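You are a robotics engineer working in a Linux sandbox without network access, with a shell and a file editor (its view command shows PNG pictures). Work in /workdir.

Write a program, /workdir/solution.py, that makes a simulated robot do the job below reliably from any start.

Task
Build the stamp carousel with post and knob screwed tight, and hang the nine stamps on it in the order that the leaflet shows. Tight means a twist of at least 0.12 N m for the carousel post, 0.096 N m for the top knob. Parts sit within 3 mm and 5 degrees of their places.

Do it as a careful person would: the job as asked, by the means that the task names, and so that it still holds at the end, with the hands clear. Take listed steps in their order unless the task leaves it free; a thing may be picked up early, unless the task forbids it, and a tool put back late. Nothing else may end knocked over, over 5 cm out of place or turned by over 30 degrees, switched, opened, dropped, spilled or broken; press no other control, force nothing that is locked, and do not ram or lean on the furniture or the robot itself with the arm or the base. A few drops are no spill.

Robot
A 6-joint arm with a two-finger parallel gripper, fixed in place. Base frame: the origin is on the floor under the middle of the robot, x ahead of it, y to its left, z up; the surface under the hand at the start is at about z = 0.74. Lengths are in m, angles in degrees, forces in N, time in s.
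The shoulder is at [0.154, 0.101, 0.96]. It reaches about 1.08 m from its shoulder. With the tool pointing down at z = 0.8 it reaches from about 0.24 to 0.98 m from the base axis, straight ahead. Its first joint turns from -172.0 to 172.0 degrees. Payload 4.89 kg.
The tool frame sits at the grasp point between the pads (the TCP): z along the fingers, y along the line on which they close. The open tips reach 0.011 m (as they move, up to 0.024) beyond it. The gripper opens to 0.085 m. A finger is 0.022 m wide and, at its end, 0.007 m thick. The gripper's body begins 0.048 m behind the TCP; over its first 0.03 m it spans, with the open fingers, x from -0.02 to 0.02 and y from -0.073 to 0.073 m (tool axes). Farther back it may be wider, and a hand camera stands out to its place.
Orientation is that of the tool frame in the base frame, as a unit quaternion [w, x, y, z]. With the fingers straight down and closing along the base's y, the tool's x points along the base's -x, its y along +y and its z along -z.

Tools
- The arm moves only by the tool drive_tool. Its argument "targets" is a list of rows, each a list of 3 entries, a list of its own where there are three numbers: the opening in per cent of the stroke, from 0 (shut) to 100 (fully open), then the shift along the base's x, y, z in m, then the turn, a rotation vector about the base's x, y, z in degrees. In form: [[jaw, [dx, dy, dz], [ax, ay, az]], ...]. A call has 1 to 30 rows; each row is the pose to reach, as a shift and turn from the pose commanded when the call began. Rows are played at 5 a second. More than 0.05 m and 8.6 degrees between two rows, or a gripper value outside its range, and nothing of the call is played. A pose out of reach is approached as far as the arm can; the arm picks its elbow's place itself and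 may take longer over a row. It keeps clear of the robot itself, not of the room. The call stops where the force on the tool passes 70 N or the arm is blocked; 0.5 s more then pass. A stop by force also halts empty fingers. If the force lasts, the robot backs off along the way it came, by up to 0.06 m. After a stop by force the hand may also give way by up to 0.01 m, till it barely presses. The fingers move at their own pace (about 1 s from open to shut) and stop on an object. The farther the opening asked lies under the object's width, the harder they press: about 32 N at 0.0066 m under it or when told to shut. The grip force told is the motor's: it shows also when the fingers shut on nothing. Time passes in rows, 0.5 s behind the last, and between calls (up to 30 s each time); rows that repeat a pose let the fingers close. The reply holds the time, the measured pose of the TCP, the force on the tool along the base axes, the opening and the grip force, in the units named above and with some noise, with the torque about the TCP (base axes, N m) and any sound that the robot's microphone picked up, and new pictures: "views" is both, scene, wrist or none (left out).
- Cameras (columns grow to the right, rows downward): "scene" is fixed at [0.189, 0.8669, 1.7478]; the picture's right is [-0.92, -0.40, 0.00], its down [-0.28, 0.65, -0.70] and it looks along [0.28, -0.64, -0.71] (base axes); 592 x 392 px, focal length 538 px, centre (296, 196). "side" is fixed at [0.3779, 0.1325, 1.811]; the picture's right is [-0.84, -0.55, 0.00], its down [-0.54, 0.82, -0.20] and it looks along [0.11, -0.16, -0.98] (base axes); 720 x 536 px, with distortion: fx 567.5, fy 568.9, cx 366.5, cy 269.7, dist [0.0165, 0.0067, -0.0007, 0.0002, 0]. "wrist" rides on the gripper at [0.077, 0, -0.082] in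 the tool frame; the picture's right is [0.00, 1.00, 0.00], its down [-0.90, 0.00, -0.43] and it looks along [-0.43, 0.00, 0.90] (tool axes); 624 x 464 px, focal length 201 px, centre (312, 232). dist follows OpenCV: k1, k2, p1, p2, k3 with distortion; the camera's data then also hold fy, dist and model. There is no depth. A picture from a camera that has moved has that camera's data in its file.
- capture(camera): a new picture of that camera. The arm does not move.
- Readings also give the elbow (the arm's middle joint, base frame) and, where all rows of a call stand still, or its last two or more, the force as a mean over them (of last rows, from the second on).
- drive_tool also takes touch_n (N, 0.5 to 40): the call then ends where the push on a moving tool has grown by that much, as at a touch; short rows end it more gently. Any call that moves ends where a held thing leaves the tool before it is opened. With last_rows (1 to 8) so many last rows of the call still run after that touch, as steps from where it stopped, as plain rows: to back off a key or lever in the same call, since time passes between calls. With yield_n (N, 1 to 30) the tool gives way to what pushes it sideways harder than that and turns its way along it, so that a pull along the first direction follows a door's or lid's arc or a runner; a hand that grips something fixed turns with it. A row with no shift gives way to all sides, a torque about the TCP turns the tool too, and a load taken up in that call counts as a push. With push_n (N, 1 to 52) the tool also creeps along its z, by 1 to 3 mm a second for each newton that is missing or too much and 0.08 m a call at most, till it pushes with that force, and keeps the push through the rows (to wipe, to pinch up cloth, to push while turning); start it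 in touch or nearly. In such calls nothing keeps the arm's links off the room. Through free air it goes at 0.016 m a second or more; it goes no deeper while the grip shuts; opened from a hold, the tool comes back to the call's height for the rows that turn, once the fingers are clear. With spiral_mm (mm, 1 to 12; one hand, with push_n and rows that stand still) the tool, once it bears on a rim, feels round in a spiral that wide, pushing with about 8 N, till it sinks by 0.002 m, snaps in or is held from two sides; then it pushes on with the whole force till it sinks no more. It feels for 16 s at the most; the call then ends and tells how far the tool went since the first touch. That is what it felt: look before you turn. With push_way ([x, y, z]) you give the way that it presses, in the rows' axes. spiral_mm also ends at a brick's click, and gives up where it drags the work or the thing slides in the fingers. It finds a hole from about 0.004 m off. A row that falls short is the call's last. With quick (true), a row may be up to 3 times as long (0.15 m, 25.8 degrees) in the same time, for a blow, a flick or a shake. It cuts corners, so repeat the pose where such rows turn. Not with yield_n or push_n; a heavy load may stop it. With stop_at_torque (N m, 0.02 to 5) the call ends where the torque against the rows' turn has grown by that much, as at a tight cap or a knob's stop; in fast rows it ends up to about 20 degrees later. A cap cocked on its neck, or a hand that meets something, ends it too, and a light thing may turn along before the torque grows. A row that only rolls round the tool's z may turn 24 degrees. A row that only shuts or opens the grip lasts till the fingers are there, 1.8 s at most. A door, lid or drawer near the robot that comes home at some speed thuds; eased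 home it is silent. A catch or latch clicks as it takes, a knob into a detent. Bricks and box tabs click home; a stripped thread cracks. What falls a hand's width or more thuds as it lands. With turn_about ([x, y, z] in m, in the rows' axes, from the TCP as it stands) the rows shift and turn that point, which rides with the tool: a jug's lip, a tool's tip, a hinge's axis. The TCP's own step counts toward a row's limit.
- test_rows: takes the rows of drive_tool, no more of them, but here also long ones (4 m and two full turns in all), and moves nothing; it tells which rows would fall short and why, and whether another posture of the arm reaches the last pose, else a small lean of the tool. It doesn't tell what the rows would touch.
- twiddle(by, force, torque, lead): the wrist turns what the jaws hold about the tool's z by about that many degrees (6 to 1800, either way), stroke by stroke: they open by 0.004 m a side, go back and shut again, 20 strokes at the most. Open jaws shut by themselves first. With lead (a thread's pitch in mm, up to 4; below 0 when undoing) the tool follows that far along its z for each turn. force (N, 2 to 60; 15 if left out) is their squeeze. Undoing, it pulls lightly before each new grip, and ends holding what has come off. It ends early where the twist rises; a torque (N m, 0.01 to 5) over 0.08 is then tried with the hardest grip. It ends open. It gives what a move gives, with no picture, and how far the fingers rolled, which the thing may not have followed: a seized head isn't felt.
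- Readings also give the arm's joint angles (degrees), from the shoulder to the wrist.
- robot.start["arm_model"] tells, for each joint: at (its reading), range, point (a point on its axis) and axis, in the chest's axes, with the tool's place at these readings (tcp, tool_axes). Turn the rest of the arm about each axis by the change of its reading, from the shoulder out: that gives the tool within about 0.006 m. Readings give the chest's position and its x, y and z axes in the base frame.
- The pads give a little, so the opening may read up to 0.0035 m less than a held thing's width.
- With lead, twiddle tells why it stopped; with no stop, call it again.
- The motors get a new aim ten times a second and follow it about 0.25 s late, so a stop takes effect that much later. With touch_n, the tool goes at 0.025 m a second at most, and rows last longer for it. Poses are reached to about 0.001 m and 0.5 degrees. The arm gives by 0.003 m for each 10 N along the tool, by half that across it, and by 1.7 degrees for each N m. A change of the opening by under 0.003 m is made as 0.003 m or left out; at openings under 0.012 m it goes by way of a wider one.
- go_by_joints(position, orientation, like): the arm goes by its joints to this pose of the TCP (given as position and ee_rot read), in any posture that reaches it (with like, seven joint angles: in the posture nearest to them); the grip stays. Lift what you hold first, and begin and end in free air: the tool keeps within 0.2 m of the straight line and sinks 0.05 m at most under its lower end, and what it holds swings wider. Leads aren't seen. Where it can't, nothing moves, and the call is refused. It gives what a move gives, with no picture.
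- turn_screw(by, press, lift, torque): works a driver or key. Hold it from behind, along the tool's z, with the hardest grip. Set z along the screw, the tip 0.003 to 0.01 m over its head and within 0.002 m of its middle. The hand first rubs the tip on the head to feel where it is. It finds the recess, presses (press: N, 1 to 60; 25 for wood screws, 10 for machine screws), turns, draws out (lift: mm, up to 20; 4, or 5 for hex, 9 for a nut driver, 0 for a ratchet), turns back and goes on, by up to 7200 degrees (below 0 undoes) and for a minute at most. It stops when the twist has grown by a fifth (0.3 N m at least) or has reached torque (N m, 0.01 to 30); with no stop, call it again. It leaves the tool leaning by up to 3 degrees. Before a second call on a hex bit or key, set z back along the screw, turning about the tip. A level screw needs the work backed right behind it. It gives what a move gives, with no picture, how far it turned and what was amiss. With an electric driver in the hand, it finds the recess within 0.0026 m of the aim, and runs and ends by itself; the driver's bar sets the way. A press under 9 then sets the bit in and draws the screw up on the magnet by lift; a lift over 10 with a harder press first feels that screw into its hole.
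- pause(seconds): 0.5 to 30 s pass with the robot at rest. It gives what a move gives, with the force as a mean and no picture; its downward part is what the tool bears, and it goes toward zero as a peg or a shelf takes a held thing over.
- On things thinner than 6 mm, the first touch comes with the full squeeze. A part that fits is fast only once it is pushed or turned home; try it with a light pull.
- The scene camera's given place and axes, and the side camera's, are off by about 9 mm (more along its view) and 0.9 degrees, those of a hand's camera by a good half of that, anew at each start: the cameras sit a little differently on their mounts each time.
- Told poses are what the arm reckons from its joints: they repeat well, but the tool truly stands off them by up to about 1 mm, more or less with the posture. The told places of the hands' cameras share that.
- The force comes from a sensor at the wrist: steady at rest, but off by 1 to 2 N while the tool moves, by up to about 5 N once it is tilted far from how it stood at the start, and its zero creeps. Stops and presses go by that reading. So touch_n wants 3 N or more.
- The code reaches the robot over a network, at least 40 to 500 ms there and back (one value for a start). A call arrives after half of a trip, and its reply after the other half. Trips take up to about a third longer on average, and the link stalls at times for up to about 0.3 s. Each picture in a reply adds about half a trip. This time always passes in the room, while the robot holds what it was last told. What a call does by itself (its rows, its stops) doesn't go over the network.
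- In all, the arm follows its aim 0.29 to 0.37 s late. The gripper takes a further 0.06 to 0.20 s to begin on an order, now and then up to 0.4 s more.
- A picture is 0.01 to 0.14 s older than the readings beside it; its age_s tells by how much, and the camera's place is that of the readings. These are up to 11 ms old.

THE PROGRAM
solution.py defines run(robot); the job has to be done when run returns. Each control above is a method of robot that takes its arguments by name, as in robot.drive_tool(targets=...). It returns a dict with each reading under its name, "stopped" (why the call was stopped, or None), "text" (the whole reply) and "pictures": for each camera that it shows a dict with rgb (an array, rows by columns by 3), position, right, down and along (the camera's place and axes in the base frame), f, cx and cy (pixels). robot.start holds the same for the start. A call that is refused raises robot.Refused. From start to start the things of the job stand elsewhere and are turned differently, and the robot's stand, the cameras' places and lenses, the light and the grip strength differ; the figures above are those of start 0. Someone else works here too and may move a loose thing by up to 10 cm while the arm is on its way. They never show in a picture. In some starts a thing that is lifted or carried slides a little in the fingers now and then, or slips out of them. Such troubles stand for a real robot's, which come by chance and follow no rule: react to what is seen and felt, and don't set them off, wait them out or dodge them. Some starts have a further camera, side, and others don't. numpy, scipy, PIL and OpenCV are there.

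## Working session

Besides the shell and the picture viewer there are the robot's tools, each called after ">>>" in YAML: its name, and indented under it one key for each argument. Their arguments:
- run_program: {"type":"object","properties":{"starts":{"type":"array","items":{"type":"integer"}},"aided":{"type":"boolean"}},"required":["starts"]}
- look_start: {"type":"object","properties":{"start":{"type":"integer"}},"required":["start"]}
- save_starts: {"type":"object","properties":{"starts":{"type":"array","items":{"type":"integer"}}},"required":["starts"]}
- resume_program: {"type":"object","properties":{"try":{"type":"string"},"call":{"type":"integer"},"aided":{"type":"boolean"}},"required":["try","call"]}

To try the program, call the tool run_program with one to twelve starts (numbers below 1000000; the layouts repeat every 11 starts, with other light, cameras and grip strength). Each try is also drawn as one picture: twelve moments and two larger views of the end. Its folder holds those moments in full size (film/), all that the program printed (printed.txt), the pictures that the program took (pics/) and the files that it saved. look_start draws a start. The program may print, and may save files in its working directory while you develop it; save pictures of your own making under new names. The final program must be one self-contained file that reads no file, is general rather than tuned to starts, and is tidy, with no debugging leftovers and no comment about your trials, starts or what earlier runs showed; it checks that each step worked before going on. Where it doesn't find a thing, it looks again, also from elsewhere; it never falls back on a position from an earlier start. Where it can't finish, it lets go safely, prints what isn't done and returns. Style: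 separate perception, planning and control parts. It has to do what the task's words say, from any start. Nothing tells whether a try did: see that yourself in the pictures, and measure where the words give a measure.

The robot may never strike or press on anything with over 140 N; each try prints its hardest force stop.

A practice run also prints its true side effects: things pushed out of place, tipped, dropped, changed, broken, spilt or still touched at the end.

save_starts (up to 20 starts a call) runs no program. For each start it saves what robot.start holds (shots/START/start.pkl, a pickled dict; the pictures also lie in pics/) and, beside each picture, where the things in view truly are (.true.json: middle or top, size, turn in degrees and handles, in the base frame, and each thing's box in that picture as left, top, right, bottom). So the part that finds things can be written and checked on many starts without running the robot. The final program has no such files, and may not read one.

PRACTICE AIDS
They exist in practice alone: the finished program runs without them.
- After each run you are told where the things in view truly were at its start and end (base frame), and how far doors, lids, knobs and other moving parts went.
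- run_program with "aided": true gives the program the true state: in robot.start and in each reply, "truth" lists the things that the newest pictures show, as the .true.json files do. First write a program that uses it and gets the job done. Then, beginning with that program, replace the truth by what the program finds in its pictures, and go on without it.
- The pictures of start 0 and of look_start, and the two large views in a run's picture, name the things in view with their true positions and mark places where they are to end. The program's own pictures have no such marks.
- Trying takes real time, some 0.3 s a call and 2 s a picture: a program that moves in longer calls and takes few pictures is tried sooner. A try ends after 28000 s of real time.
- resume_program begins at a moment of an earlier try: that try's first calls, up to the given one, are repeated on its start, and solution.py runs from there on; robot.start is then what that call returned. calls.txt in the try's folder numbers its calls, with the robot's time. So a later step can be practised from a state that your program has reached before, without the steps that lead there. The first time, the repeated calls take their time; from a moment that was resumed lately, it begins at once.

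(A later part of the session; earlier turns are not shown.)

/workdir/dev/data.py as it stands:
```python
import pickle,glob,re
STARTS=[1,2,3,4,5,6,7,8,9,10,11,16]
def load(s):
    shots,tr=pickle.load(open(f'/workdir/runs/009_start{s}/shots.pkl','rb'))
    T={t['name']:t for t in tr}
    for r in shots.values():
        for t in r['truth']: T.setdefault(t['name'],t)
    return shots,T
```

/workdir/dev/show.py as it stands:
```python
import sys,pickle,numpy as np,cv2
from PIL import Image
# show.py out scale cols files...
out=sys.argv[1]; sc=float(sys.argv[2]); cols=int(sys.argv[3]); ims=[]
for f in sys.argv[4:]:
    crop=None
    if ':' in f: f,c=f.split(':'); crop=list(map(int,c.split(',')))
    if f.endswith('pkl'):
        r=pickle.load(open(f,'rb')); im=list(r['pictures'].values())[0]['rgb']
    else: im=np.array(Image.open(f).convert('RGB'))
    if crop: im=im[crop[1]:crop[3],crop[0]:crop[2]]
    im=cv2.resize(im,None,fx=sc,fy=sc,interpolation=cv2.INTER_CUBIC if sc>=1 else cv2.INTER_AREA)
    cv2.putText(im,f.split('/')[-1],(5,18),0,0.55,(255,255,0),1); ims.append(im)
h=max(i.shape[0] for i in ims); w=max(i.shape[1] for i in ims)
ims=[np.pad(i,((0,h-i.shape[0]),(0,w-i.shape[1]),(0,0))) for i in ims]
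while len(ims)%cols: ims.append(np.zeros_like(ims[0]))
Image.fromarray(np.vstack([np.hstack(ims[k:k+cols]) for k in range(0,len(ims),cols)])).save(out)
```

```bash
cd /workdir; cat runs/010_start0/printed.txt | cut -c1-260 | head -120; cat dev/e7.py
```

```text
grip 344.5 [0.6519, -0.385, 0.7694] [-1.5, -0.1, 1.0] [-0.03, -0.1, -0.06] 0.03 None []
[('topknob', [0.599, -0.25, 0.768], -145.0, 4)]
STOP stopped in row 7: the force on the tool changed by as much as was asked; the commanded pose now lies on the row's line, as far along as the tool got
put 354.3 [0.5999, -0.2413, 0.7798] [0.7, -0.1, 0.2] [0.05, 0.11, -0.05] 0.03 stopped in row 7: the force on the tool changed by as much as was asked; the commanded pose now lies on the row's line, as far along as the tool got ["stopped in row 7: the force on 
[('topknob', [0.599, -0.251, 0.759], -145.0, 0)]
grip 364.9 [0.5987, -0.2516, 0.7782] [0.2, 0.5, 0.9] [-0.05, 0.05, 0.03] 0.0293 None []
STOP stopped in row 9: the force on the tool changed by as much as was asked; the commanded pose now lies on the row's line, as far along as the tool got
on 371.5 [0.5964, 0.0024, 0.9778] [-1.7, 2.3, 0.5] [0.1, 0.02, 0.04] 0.0293 stopped in row 9: the force on the tool changed by as much as was asked; the commanded pose now lies on the row's line, as far along as the tool got ["stopped in row 9: the force on th
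[('topknob', [0.597, 0.002, 0.958], -145.0, 0), ('smallslotted', [0.597, 0.002, 0.928], -91.0, 0), ('spacertube', [0.597, 0.002, 0.883], -90.0, 0), ('largeslotted', [0.598, 0.002, 0.838], -81.0, 0), ('carouselpost', [0.597, 0.002, 0.857], -69.0, 0), ('carousel
tw0.1 436.8 [0.5969, 0.0026, 0.9752] [-0.1, 0.0, -0.2] [0.0, 0.02, 0.01] 0.0441 None ['fingers rolled: 1070.0', 'strokes: 7']
    [('topknob', -136.0), ('smallslotted', -91.0), ('spacertube', -90.0), ('largeslotted', -81.0), ('carouselpost', -69.0), ('carouselfoot', -90.0)] [('topknob', [0.597, 0.002, 0.955], -136.0, 0)]
tw0.1 500.3 [0.5961, 0.0024, 0.9742] [0.1, 0.4, -0.3] [-0.06, 0.05, 0.01] 0.0433 None ['fingers rolled: 900.0', 'strokes: 6']
    [('topknob', 45.0), ('smallslotted', -91.0), ('spacertube', -90.0), ('largeslotted', -81.0), ('carouselpost', -69.0), ('carouselfoot', -90.0)] [('topknob', [0.597, 0.002, 0.953], 45.0, 0)]
tw0.13 521.5 [0.5968, 0.0026, 0.9743] [0.2, 0.2, 0.1] [-0.02, 0.05, 0.03] 0.0445 None ['fingers rolled: 90.0', 'strokes: 2']
    [('topknob', -45.0), ('smallslotted', -91.0), ('spacertube', -90.0), ('largeslotted', -81.0), ('carouselpost', -69.0), ('carouselfoot', -90.0)] [('topknob', [0.597, 0.002, 0.953], -45.0, 0)]
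tw0.16 536.0 [0.597, 0.0027, 0.9742] [0.4, 0.2, 0.0] [-0.04, 0.08, 0.0] 0.0445 None ['fingers rolled: 90.0', 'strokes: 2']
    [('topknob', -135.0), ('smallslotted', -94.0), ('spacertube', -94.0), ('largeslotted', -84.0), ('carouselpost', -73.0), ('carouselfoot', -90.0)] [('topknob', [0.597, 0.002, 0.952], -135.0, 0)]
tw0.2 557.6 [0.5971, 0.0026, 0.9745] [-0.3, 0.2, 0.0] [-0.04, -0.01, 0.01] 0.0445 the twist at the wrist rose to the torque asked for ['fingers rolled: 17.0', 'strokes: 2', 'stopped: the twist at the wrist rose to the torque asked for']
    [('topknob', -164.0), ('smallslotted', -111.0), ('spacertube', -110.0), ('largeslotted', -101.0), ('carouselpost', -90.0), ('carouselfoot', -90.0)] [('topknob', [0.597, 0.002, 0.952], -164.0, 0)]
tw0.25 570.5 [0.5972, 0.0026, 0.9746] [0.1, 0.5, -0.2] [-0.06, 0.05, 0.01] 0.0445 the twist at the wrist rose to the torque asked for ['fingers rolled: 1.0', 'strokes: 2', 'stopped: the twist at the wrist rose to the torque asked for']
    [('topknob', -165.0), ('smallslotted', -111.0), ('spacertube', -110.0), ('largeslotted', -101.0), ('carouselpost', -90.0), ('carouselfoot', -90.0)] [('topknob', [0.597, 0.002, 0.952], -165.0, 0)]
tw0.32 590.2 [0.5969, 0.0027, 0.9747] [-0.2, 0.5, 0.0] [-0.09, 0.0, 0.01] 0.0445 the twist at the wrist rose to the torque asked for ['fingers rolled: 1.0', 'strokes: 2', 'stopped: the twist at the wrist rose to the torque asked for']
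    [('topknob', -165.0), ('smallslotted', -111.0), ('spacertube', -110.0), ('largeslotted', -101.0), ('carouselpost', -90.0), ('carouselfoot', -90.0)] [('topknob', [0.597, 0.002, 0.952], -165.0, 0)]
tw0.45 603.9 [0.5971, 0.0035, 0.9748] [0.1, 0.2, -0.1] [-0.04, 0.06, 0.03] 0.0445 the twist at the wrist rose to the torque asked for ['fingers rolled: 9.0', 'strokes: 2', 'stopped: the twist at the wrist rose to the torque asked for']
    [('topknob', -163.0), ('smallslotted', -111.0), ('spacertube', -110.0), ('largeslotted', -101.0), ('carouselpost', -90.0), ('carouselfoot', -90.0)] [('topknob', [0.597, 0.002, 0.952], -163.0, 0)]
tw0.7 619.8 [0.5967, 0.0025, 0.9746] [0.6, 0.0, -0.1] [0.0, 0.13, 0.02] 0.0445 None ['fingers rolled: 90.0', 'strokes: 2']
    [('topknob', -166.0), ('smallslotted', -111.0), ('spacertube', -111.0), ('largeslotted', -101.0), ('carouselpost', -90.0), ('carouselfoot', -90.0)] [('topknob', [0.597, 0.002, 0.952], -166.0, 0)]
def run(robot):
    a=Arm(robot); a.jaw=50
    F=np.array([0.5968,0.0018])
    def tr(ns,cam='scene'):
        T=truth(robot.capture(camera=cam)); return [(n.split()[0]+n.split()[1],T[n]['centre'],T[n]['yaw'],T[n]['tilt']) for n in ns if n in T]
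    def b(tag,r): print(tag,r['t'],r['position'],r['ft_force'],r['wrist_torque'],r['width'],r['stopped'],r['text'].split('chest axes')[1].split('\n')[1:])
    g=np.array([0.6523,-0.3758,0.755]); R=ori(-90,-33); z=R.apply([0,0,1]); p=g-0.016*z+[0,0,0.0015]
    a.move([*p[:2],1.03],R); a.move(p-0.06*z); a.move(p,v=0.015,hold=1); a.snap('k0'); b('grip',a.move(jaw=0,hold=2)); a.move(p+[0,0,0.13])
    R2=ori(-90,33); z=R2.apply([0,0,1]); S=np.array([0.60,-0.25]); p2=np.array([*S,0.746+0.018+0.0015])-0.016*z
    a.move(p2+[0,0,0.12],R2); a.move(p2+[0,0,0.01],hold=2); a.snap('k1'); print(tr(['top knob']))
    b('put',a.move(p2-[0,0,0.006],v=0.002,touch_n=3)); a.move(jaw=55,hold=2); a.move(a.p-0.04*z,v=0.02); a.move([*S,0.9],ori()); t=tr(['top knob']); print(t)
    K=np.array(t[0][1][:2])+[-0.0003,-0.0003]
    a.move([*K,0.80]); a.move([*K,0.7785],v=0.015,hold=1); b('grip',a.move(jaw=0,hold=2)); a.move([*K,0.99]); a.move([*F,0.99],hold=2); a.snap('k2')
    b('on',a.move([*F,0.968],v=0.002,touch_n=4)); N=['top knob','small slotted disc','spacer tube','large slotted disc','carousel post','carousel foot']; print(tr(N))
    for tq in (0.1,0.1,0.13,0.16,0.2,0.25,0.32,0.45,0.7):
        r=robot.twiddle(by=1800 if tq<0.11 else 90,force=15,torque=tq,lead=1.0); b(f'tw{tq}',r); print('   ',[(x[0],x[2]) for x in tr(N)],tr(N[:1]))
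    a.last=r; a.sync(); a.move(jaw=60,hold=2); a.move([*F,1.04]); a.snap('k3')
```

View /workdir/start0/pics/000_scene.png

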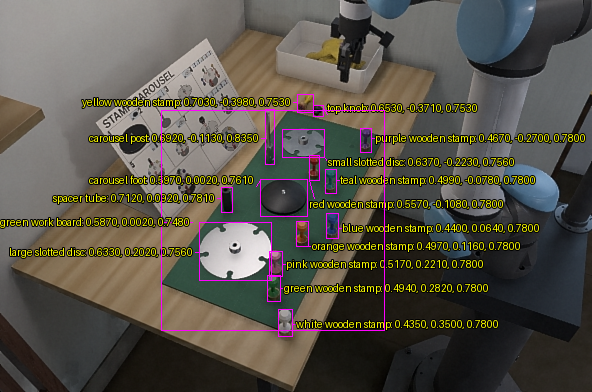

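```bash
cd /workdir; cat dev/e6.py; python3 - <<'E'
import sys; sys.path.insert(0,'dev')
from data import *
import numpy as np, cv2
from PIL import Image
sh,T=load(10)
ims=[sh[k]['pictures']['wrist']['rgb'] for k in ['first','s0','s1','s2','s3','leafA']]
Image.fromarray(np.vstack([np.hstack(ims[:3]),np.hstack(ims[3:])])).save('viz/a.png')
for s in STARTS:
    sh,T=load(s)
    F=np.array(T['carousel foot']['centre'][:2])
    print(s,F.round(3))
    print('   ','; '.join(f"{n.split()[0]} {np.round((np.array(t['centre'][:2])-F)*1000).astype(int).tolist()}{'L'+str(t['yaw']) if t.get('tilt',0)>20 else ''}" for n,t in T.items() if any(k in n for k in ('stamp','disc','knob','spacer','post'))))
E
```

```text
def run(robot):
    a=Arm(robot)
    T=truth(robot.start); c=lambda n:np.array(T[n]['centre'])
    f=c('carousel post')+[-0.095,0.115,0]; shots={}
    def shot(name,p,R):
        a.move(p,R); r=a.move(hold=0,views='wrist'); shots[name]=r
    def look(name,target,dist,yaw,pitch,up=0.1):
        R=ori(yaw,pitch); al=R.apply([-0.43,0,0.903]); dn=R.apply([-0.903,0,-0.43])
        d=al-up*dn; d/=np.linalg.norm(d)
        shot(name,np.array(target)-dist*d-R.apply(CAM),R)
    a.move([*a.p[:2],max(a.p[2],1.05)])
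    shot('first',[0.58,-0.02,1.12],ori(0,0))
    shot('s0',[f[0]+0.02,f[1]-0.30,1.0],ori(0,0))
    shot('s1',[f[0]+0.02,f[1]-0.10,1.0],ori(0,0))
    shot('s2',[f[0]+0.02,f[1]+0.10,1.0],ori(0,0))
    shot('s3',[f[0]+0.02,f[1]+0.30,1.0],ori(0,0))
    shot('leafA',[f[0]+0.08,f[1]-0.04,1.04],ori(0,30))
    look('leafB',[f[0]+0.215,f[1]-0.14,0.79],0.24,0,15,0.3)
    a.move([*a.p[:2],1.0]); a.move([f[0],f[1]+0.02,1.0],ori())
    F=[f[0],f[1],0.76]
    for i,(yaw,pitch,dist,up) in enumerate([(0,-22,0.22,0),(0,15,0.22,0.45),(-85,-5,0.21,0.1),(-150,-10,0.21,0.2),(-20,0,0.26,0.2),(85,-5,0.21,0.1),(130,5,0.22,0.35)]):
        look(f'cal{i}',F,dist,yaw,pitch,up)
    a.move([*a.p[:2],1.0]); a.move(R=ori())
    for j in (50,30):
        a.move(jaw=j,hold=2); shots[f'jaw{j}']=a.move(views='wrist')
    pickle.dump((shots,robot.start['truth']),open('shots.pkl','wb'))
1 [ 0.697 -0.098]
    spacer [115, 90]; large [36, 200]; red [110, -338]; orange [-81, 99]; yellow [-79, -119]; green [-120, 295]; blue [-154, -113]; small [40, -225]; pink [-100, 237]; purple [134, -218]; teal [-95, -2]; white [-161, 243]; carousel [95, -115]; top [50, -333]
2 [ 0.647 -0.098]
    spacer [-67, 86]; large [36, 200]; red [-162, -238]; orange [-136, 111]; yellow [-52, -171]; green [-120, 295]; blue [144, -173]; small [40, -225]; pink [-130, 171]; purple [-87, -241]; teal [-128, -117]; white [-43, 341]; carousel [95, -115]; top [126, 0]
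3 [ 0.747 -0.048]
    spacer [-106, 152]; large [46, 264]; red [138, -71]; orange [-100, 102]; yellow [-97, -67]; green [-145, 295]; blue [-152, -122]; small [-43, -168]; pink [-154, 193]; purple [-15, -288]; teal [-147, -243]; white [-147, 343]; carousel [95, -115]; top [134, -272]
4 [0.647 0.052]
    spacer [-124, 221]; large [36, 200]; red [-161, -112]; orange [-110, 165]; yellow [-77, -97]; green [-120, 295]; blue [112, 36]; small [1, -323]; pink [-132, 76]; purple [-124, -343]; teal [-154, -15]; white [-25, 341]; carousel [95, -115]; top [134, -372]L66.0
5 [ 0.647 -0.048]
    spacer [-153, 148]; large [36, 200]; red [-160, -178]; orange [-123, 204]; yellow [17, -402]L11.0; green [-84, 314]; blue [-102, 49]; small [-123, -342]; pink [-95, 114]; purple [137, -262]; teal [125, -68]; white [48, 338]; carousel [95, -115]; top [-104, -119]
6 [ 0.747 -0.048]
    spacer [115, 90]; large [70, 237]; red [-85, -103]; orange [-137, 220]; yellow [115, -62]; green [71, 108]; blue [-89, -209]; small [40, -225]; pink [-89, 246]; purple [-161, -286]; teal [-97, 38]; white [-52, 318]; carousel [95, -115]; top [127, -345]
7 [0.747 0.052]
    spacer [107, 87]; large [41, 258]; red [89, -401]L-170.0; orange [-150, 150]; yellow [-115, -138]; green [-120, 295]; blue [-27, -404]L-177.0; small [2, -253]; pink [-116, 217]; purple [-91, -394]L-2.0; teal [-128, -7]; white [-122, 59]; carousel [95, -115]; top [120, -22]
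8 [ 0.747 -0.048]
    spacer [115, 90]; large [36, 200]; red [-156, -121]; orange [-139, 99]; yellow [-68, -136]; green [-90, 127]; blue [-150, 46]; small [40, -225]; pink [-84, 180]; purple [97, -403]L6.0; teal [138, -131]; white [63, 402]L-179.0; carousel [95, -115]; top [-108, -330]
9 [ 0.747 -0.048]
    spacer [115, 90]; large [36, 200]; red [-115, -36]; orange [-109, 90]; yellow [-68, -289]; green [-120, 295]; blue [124, 40]; small [87, -211]; pink [-135, 190]; purple [-57, -195]; teal [-159, 141]; white [-78, 394]L3.0; carousel [95, -115]; top [142, -336]
10 [ 0.797 -0.098]
    spacer [115, 90]; large [36, 200]; red [123, -189]; orange [-85, 127]; yellow [-138, -203]; green [-148, 314]; blue [111, -335]; small [-13, -170]; pink [-129, 248]; purple [-109, -133]; teal [-125, -79]; white [-56, 332]; carousel [95, -115]; top [138, -268]
11 [0.597 0.002]
    spacer [115, 90]; large [36, 200]; red [-40, -110]; orange [-100, 114]; yellow [106, -400]L177.0; green [-103, 280]; blue [-157, 62]; small [40, -225]; pink [-80, 219]; purple [-130, -272]; teal [-98, -80]; white [-162, 348]; carousel [95, -115]; top [56, -373]L-159.0
16 [ 0.647 -0.048]
    spacer [-153, 148]; large [36, 200]; red [-160, -178]; orange [-123, 204]; yellow [17, -402]L11.0; green [-84, 314]; blue [-102, 49]; small [-123, -342]; pink [-95, 114]; purple [137, -262]; teal [125, -68]; white [48, 338]; carousel [95, -115]; top [-104, -119]
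```

View /workdir/viz/a.png

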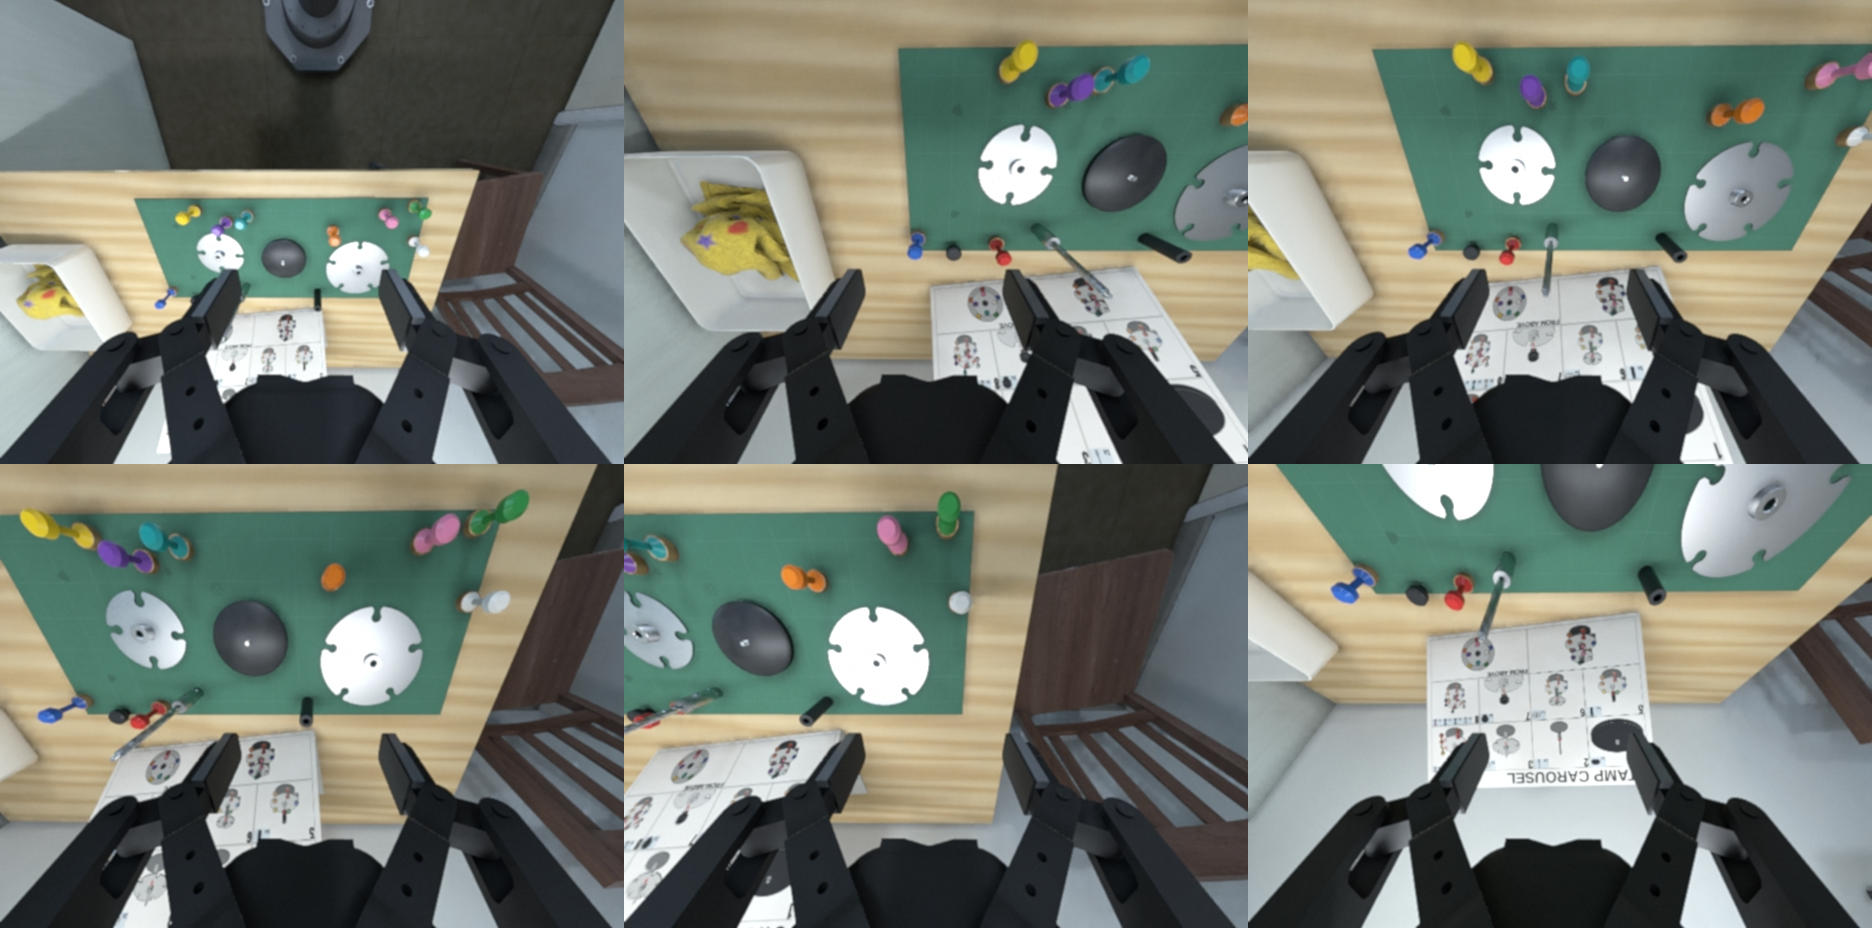

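```bash
cd /workdir; python3 - <<'E'
import pickle,numpy as np
for s in range(20):
    st=pickle.load(open(f'shots/{s}/start.pkl','rb'))
    w=st['pictures']['wrist']
    print(s,st['position'],st['ee_rot'],st['width'],{k:v for k,v in w.items() if k in('f','fy','cx','cy','dist','model')},w['rgb'].shape,list(st['pictures']))
print(st['arm_model'])
E
ls runs/008_start0/*.pkl runs/005_start0/*.pkl runs/010_start0/*.pkl | xargs -n1 basename | tr '\n' ' '
```

```text
0 [0.5232, -0.2496, 1.0092] [0.0, 0.0, 1.0, 0.0] 0.085 {'f': 200.8, 'cx': 312.0, 'cy': 232.0} (464, 624, 3) ['scene', 'wrist', 'side']
1 [0.2526, -0.3705, 1.0457] [0.0, 0.0, 1.0, 0.0] 0.0851 {'f': 200.8, 'cx': 312.0, 'cy': 232.0} (464, 624, 3) ['scene', 'wrist', 'side']
2 [0.4959, -0.2203, 1.0166] [0.0, 0.0, 1.0, -0.001] 0.0851 {'f': 200.8, 'cx': 312.0, 'cy': 232.0} (464, 624, 3) ['scene', 'wrist', 'side']
3 [0.5567, -0.022, 1.0919] [0.002, 0.0, 1.0, -0.001] 0.0853 {'f': 200.8, 'cx': 312.0, 'cy': 232.0} (464, 624, 3) ['scene', 'wrist', 'side']
4 [0.3636, -0.233, 1.0287] [0.0, 0.001, 1.0, 0.0] 0.0851 {'f': 200.8, 'cx': 312.0, 'cy': 232.0} (464, 624, 3) ['scene', 'wrist', 'side']
5 [0.5519, 0.3143, 0.9872] [0.001, -0.001, 1.0, 0.0] 0.0853 {'f': 200.8, 'cx': 312.0, 'cy': 232.0} (464, 624, 3) ['scene', 'wrist', 'side']
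6 [0.3963, -0.1764, 0.9929] [-0.001, 0.0, 1.0, -0.001] 0.0851 {'f': 200.8, 'cx': 312.0, 'cy': 232.0} (464, 624, 3) ['scene', 'wrist', 'side']
7 [0.4285, -0.4279, 1.0424] [0.0, 0.0, 1.0, 0.0] 0.085 {'f': 200.8, 'cx': 312.0, 'cy': 232.0} (464, 624, 3) ['scene', 'wrist', 'side']
8 [0.4426, -0.3222, 1.0113] [0.0, 0.001, 1.0, 0.0] 0.0851 {'f': 200.8, 'cx': 312.0, 'cy': 232.0} (464, 624, 3) ['scene', 'wrist', 'side']
9 [0.5358, -0.1553, 1.0589] [0.0, 0.0, 1.0, 0.0] 0.0851 {'f': 200.8, 'cx': 312.0, 'cy': 232.0} (464, 624, 3) ['scene', 'wrist', 'side']
10 [0.3476, -0.3031, 0.9875] [0.0, 0.0, 1.0, 0.0] 0.0851 {'f': 200.8, 'cx': 312.0, 'cy': 232.0} (464, 624, 3) ['scene', 'wrist', 'side']
11 [0.4433, -0.1802, 1.0174] [0.001, -0.001, 1.0, -0.003] 0.0851 {'f': 200.8, 'cx': 312.0, 'cy': 232.0} (464, 624, 3) ['scene', 'wrist', 'side']
12 [0.376, -0.3768, 1.0952] [0.0, 0.0, 1.0, 0.0] 0.0852 {'f': 200.8, 'cx': 312.0, 'cy': 232.0} (464, 624, 3) ['scene', 'wrist', 'side']
13 [0.6317, -0.1098, 1.0522] [0.0, 0.0, 1.0, 0.0] 0.0851 {'f': 200.8, 'cx': 312.0, 'cy': 232.0} (464, 624, 3) ['scene', 'wrist', 'side']
14 [0.5552, -0.3077, 1.0767] [0.0, 0.0, 1.0, 0.0] 0.0851 {'f': 200.8, 'cx': 312.0, 'cy': 232.0} (464, 624, 3) ['scene', 'wrist', 'side']
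15 [0.4118, -0.1983, 1.0782] [-0.001, 0.0, 1.0, -0.001] 0.0853 {'f': 200.8, 'cx': 312.0, 'cy': 232.0} (464, 624, 3) ['scene', 'wrist', 'side']
16 [0.4431, 0.1869, 1.0757] [0.0, 0.001, 1.0, 0.0] 0.0853 {'f': 200.8, 'cx': 312.0, 'cy': 232.0} (464, 624, 3) ['scene', 'wrist', 'side']
17 [0.5262, 0.143, 1.0547] [0.0, 0.001, 1.0, 0.001] 0.0853 {'f': 200.8, 'cx': 312.0, 'cy': 232.0} (464, 624, 3) ['scene', 'wrist', 'side']
18 [0.3859, -0.2211, 1.0411] [0.001, 0.0, 1.0, 0.001] 0.0853 {'f': 200.8, 'cx': 312.0, 'cy': 232.0} (464, 624, 3) ['scene', 'wrist', 'side']
19 [0.5573, 0.1813, 1.053] [0.0, 0.001, 1.0, 0.001] 0.0853 {'f': 200.8, 'cx': 312.0, 'cy': 232.0} (464, 624, 3) ['scene', 'wrist', 'side']
{'at': [5.38, 4.09, 0.0, 99.04, 103.16, 89.95, 5.42], 'range': [[-170.0, 170.0], [-95.0, 112.0], [0.0, 0.0], [2.0, 164.0], [-66.0, 273.0], [-170.0, 170.0], [-175.0, 175.0]], 'point': [[0.06, 0.0, 0.0], [0.0471, 0.1374, 0.0], [0.0471, 0.1374, 0.0], [0.0895, 0.0098, 0.4239], [0.4696, 0.0456, 0.3348], [0.4577, 0.172, 0.3348], [0.5573, 0.1815, 0.2349]], 'axis': [[0.0, 0.0, 1.0], [-0.0937, 0.9956, 0.0], [0.0, 0.0, 0.0], [-0.0937, 0.9956, 0.0], [0.0937, -0.9956, 0.0], [-0.9956, -0.0937, -0.0005], [0.0004, 0.001, -1.0]], 'slides': [False, False, False, False, False, False, False], 'tcp': [0.5574, 0.1816, 0.0928], 'tool_axes': [[-1.0, 0.0008, -0.0004], [0.0008, 1.0, 0.001], [0.0004, 0.001, -1.0]]}
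g0.pkl g1.pkl g2.pkl g3.pkl g4.pkl g5.pkl s4.pkl s5.pkl s60.pkl s61.pkl s62.pkl d0.pkl d1.pkl d2.pkl d3.pkl d4.pkl d5.pkl d5s.pkl h0a.pkl h0b.pkl h0c.pkl h1a.pkl h1b.pkl h1c.pkl h2a.pkl h2b.pkl h2c.pkl p0.pkl p1.pkl q0.pkl q1.pkl q2.pkl k0.pkl k1.pkl k2.pkl k3.pkl 
```

```bash
cd /workdir; cat dev/e5.py; R=runs/008_start0; python3 dev/show.py viz/a.png 1 4 $(ls $R/*.pkl | head -14 | sed 's/$/:112,60,512,400/') runs/010_start0/k2.pkl:112,60,512,400 runs/005_start0/g2.pkl:112,60,512,400
```

```text
def run(robot):
    a=Arm(robot); a.jaw=20
    F=np.array([0.5968,0.0018]); off=np.array([-0.0005,-0.0003])
    def tr(n,cam='scene'):
        t=truth(robot.capture(camera=cam)).get(n); return t and (t['centre'],t['yaw'],t['tilt'])
    a.move(jaw=50,hold=3); a.move([*F,1.0]); 
    L=np.array([0.6313,0.2015]); R=ori(-90,-32); fw=R.apply([0,0,1]); fw[2]=0; fw/=np.linalg.norm(fw)
    o=np.array([0,0,0.7746])-0.005*fw
    a.move(np.array([*L,0.1])+o,R); a.move(np.array([*L,0.])+o,v=0.02,hold=2); a.snap('d0')
    brief('grip',a.move(jaw=0,hold=2)); a.snap('d1')
    brief('lift',a.move(a.p+[0,0,0.21],v=0.03,hold=3)); a.snap('d2')
    a.move(np.array([*F,0.204])+o,v=0.03,hold=3); a.snap('d3'); print(tr('large slotted disc'))
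    brief('on',a.move(np.array([*F,0.17])+o,v=0.004,touch_n=5)); a.snap('d4')
    brief('down',a.move(np.array([*F,0.078])+o,v=0.005,touch_n=5)); a.snap('d5'); a.snap('d5s','scene')
    a.move(jaw=50,hold=2); a.move(a.p-0.04*fw+[0,0,0.01],v=0.02); a.move([*a.p[:2],1.0]); print(tr('large slotted disc'))
    P={'blue':(0.44,0.064),'green':(0.494,0.282),'teal':(0.499,-0.078),'orange':(0.497,0.116),'red':(0.557,-0.108)}
    def hang(n,ang,r,zp,k):
        p=np.array(P[n])+off; u=np.array([np.cos(np.radians(ang)),np.sin(np.radians(ang))])
        a.move([*a.p[:2],1.03]); a.move([*p,1.03],ori(),jaw=55); a.move([*p,0.87]); a.move([*p,0.819],v=0.02,hold=1); 
        brief('grip',a.move(jaw=0,hold=2)); a.move([*p,1.03])
        a.move([*(F+u*(r+0.045)),1.03],ori((ang)%360-180)); a.move([*(F+u*(r+0.045)),zp+0.0245+0.012],v=0.03,hold=2); a.snap(f'h{k}a')
        brief('in',a.move([*(F+u*r),a.p[2]],v=0.004,touch_n=4)); a.snap(f'h{k}b')
        brief('dn',a.move([*(F+u*r),zp+0.0245-0.003],v=0.002,touch_n=3))
        a.move(jaw=45,hold=2); a.move([*a.p[:2],1.03]); a.snap(f'h{k}c'); print(tr(n+' wooden stamp'),tr('large slotted disc'))
    hang('blue',108,0.07,0.831,0); hang('green',36,0.07,0.831,1); hang('red',180,0.07,0.831,2)
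    S=np.array([0.7115,0.0917])
    a.move([*S,1.03],ori(),jaw=50); a.move([*S,0.86]); a.move([*S,0.812],v=0.02,hold=1); brief('grip',a.move(jaw=0,hold=2)); a.move([*S,1.025]); a.move([*F,1.025],hold=2); a.snap('p0')
    brief('sp',a.move([*F,0.91],v=0.005,touch_n=5)); a.snap('p1'); a.move(jaw=50,hold=2); a.move([*F,1.03]); print(tr('spacer tube'))
    D=np.array([0.6367,-0.2233])
    a.move([*D,1.03]); a.move([*D,0.83]); a.move([*D,0.773],v=0.015,hold=1); brief('grip',a.move(jaw=0,hold=2)); a.move([*D,0.985]); a.move([*F,0.985],hold=2); a.snap('q0')
    brief('sd',a.move([*F,0.94],v=0.004,touch_n=5)); a.snap('q1'); a.move(jaw=50,hold=2); a.move([*F,1.03]); a.snap('q2'); print(tr('small slotted disc'))
```

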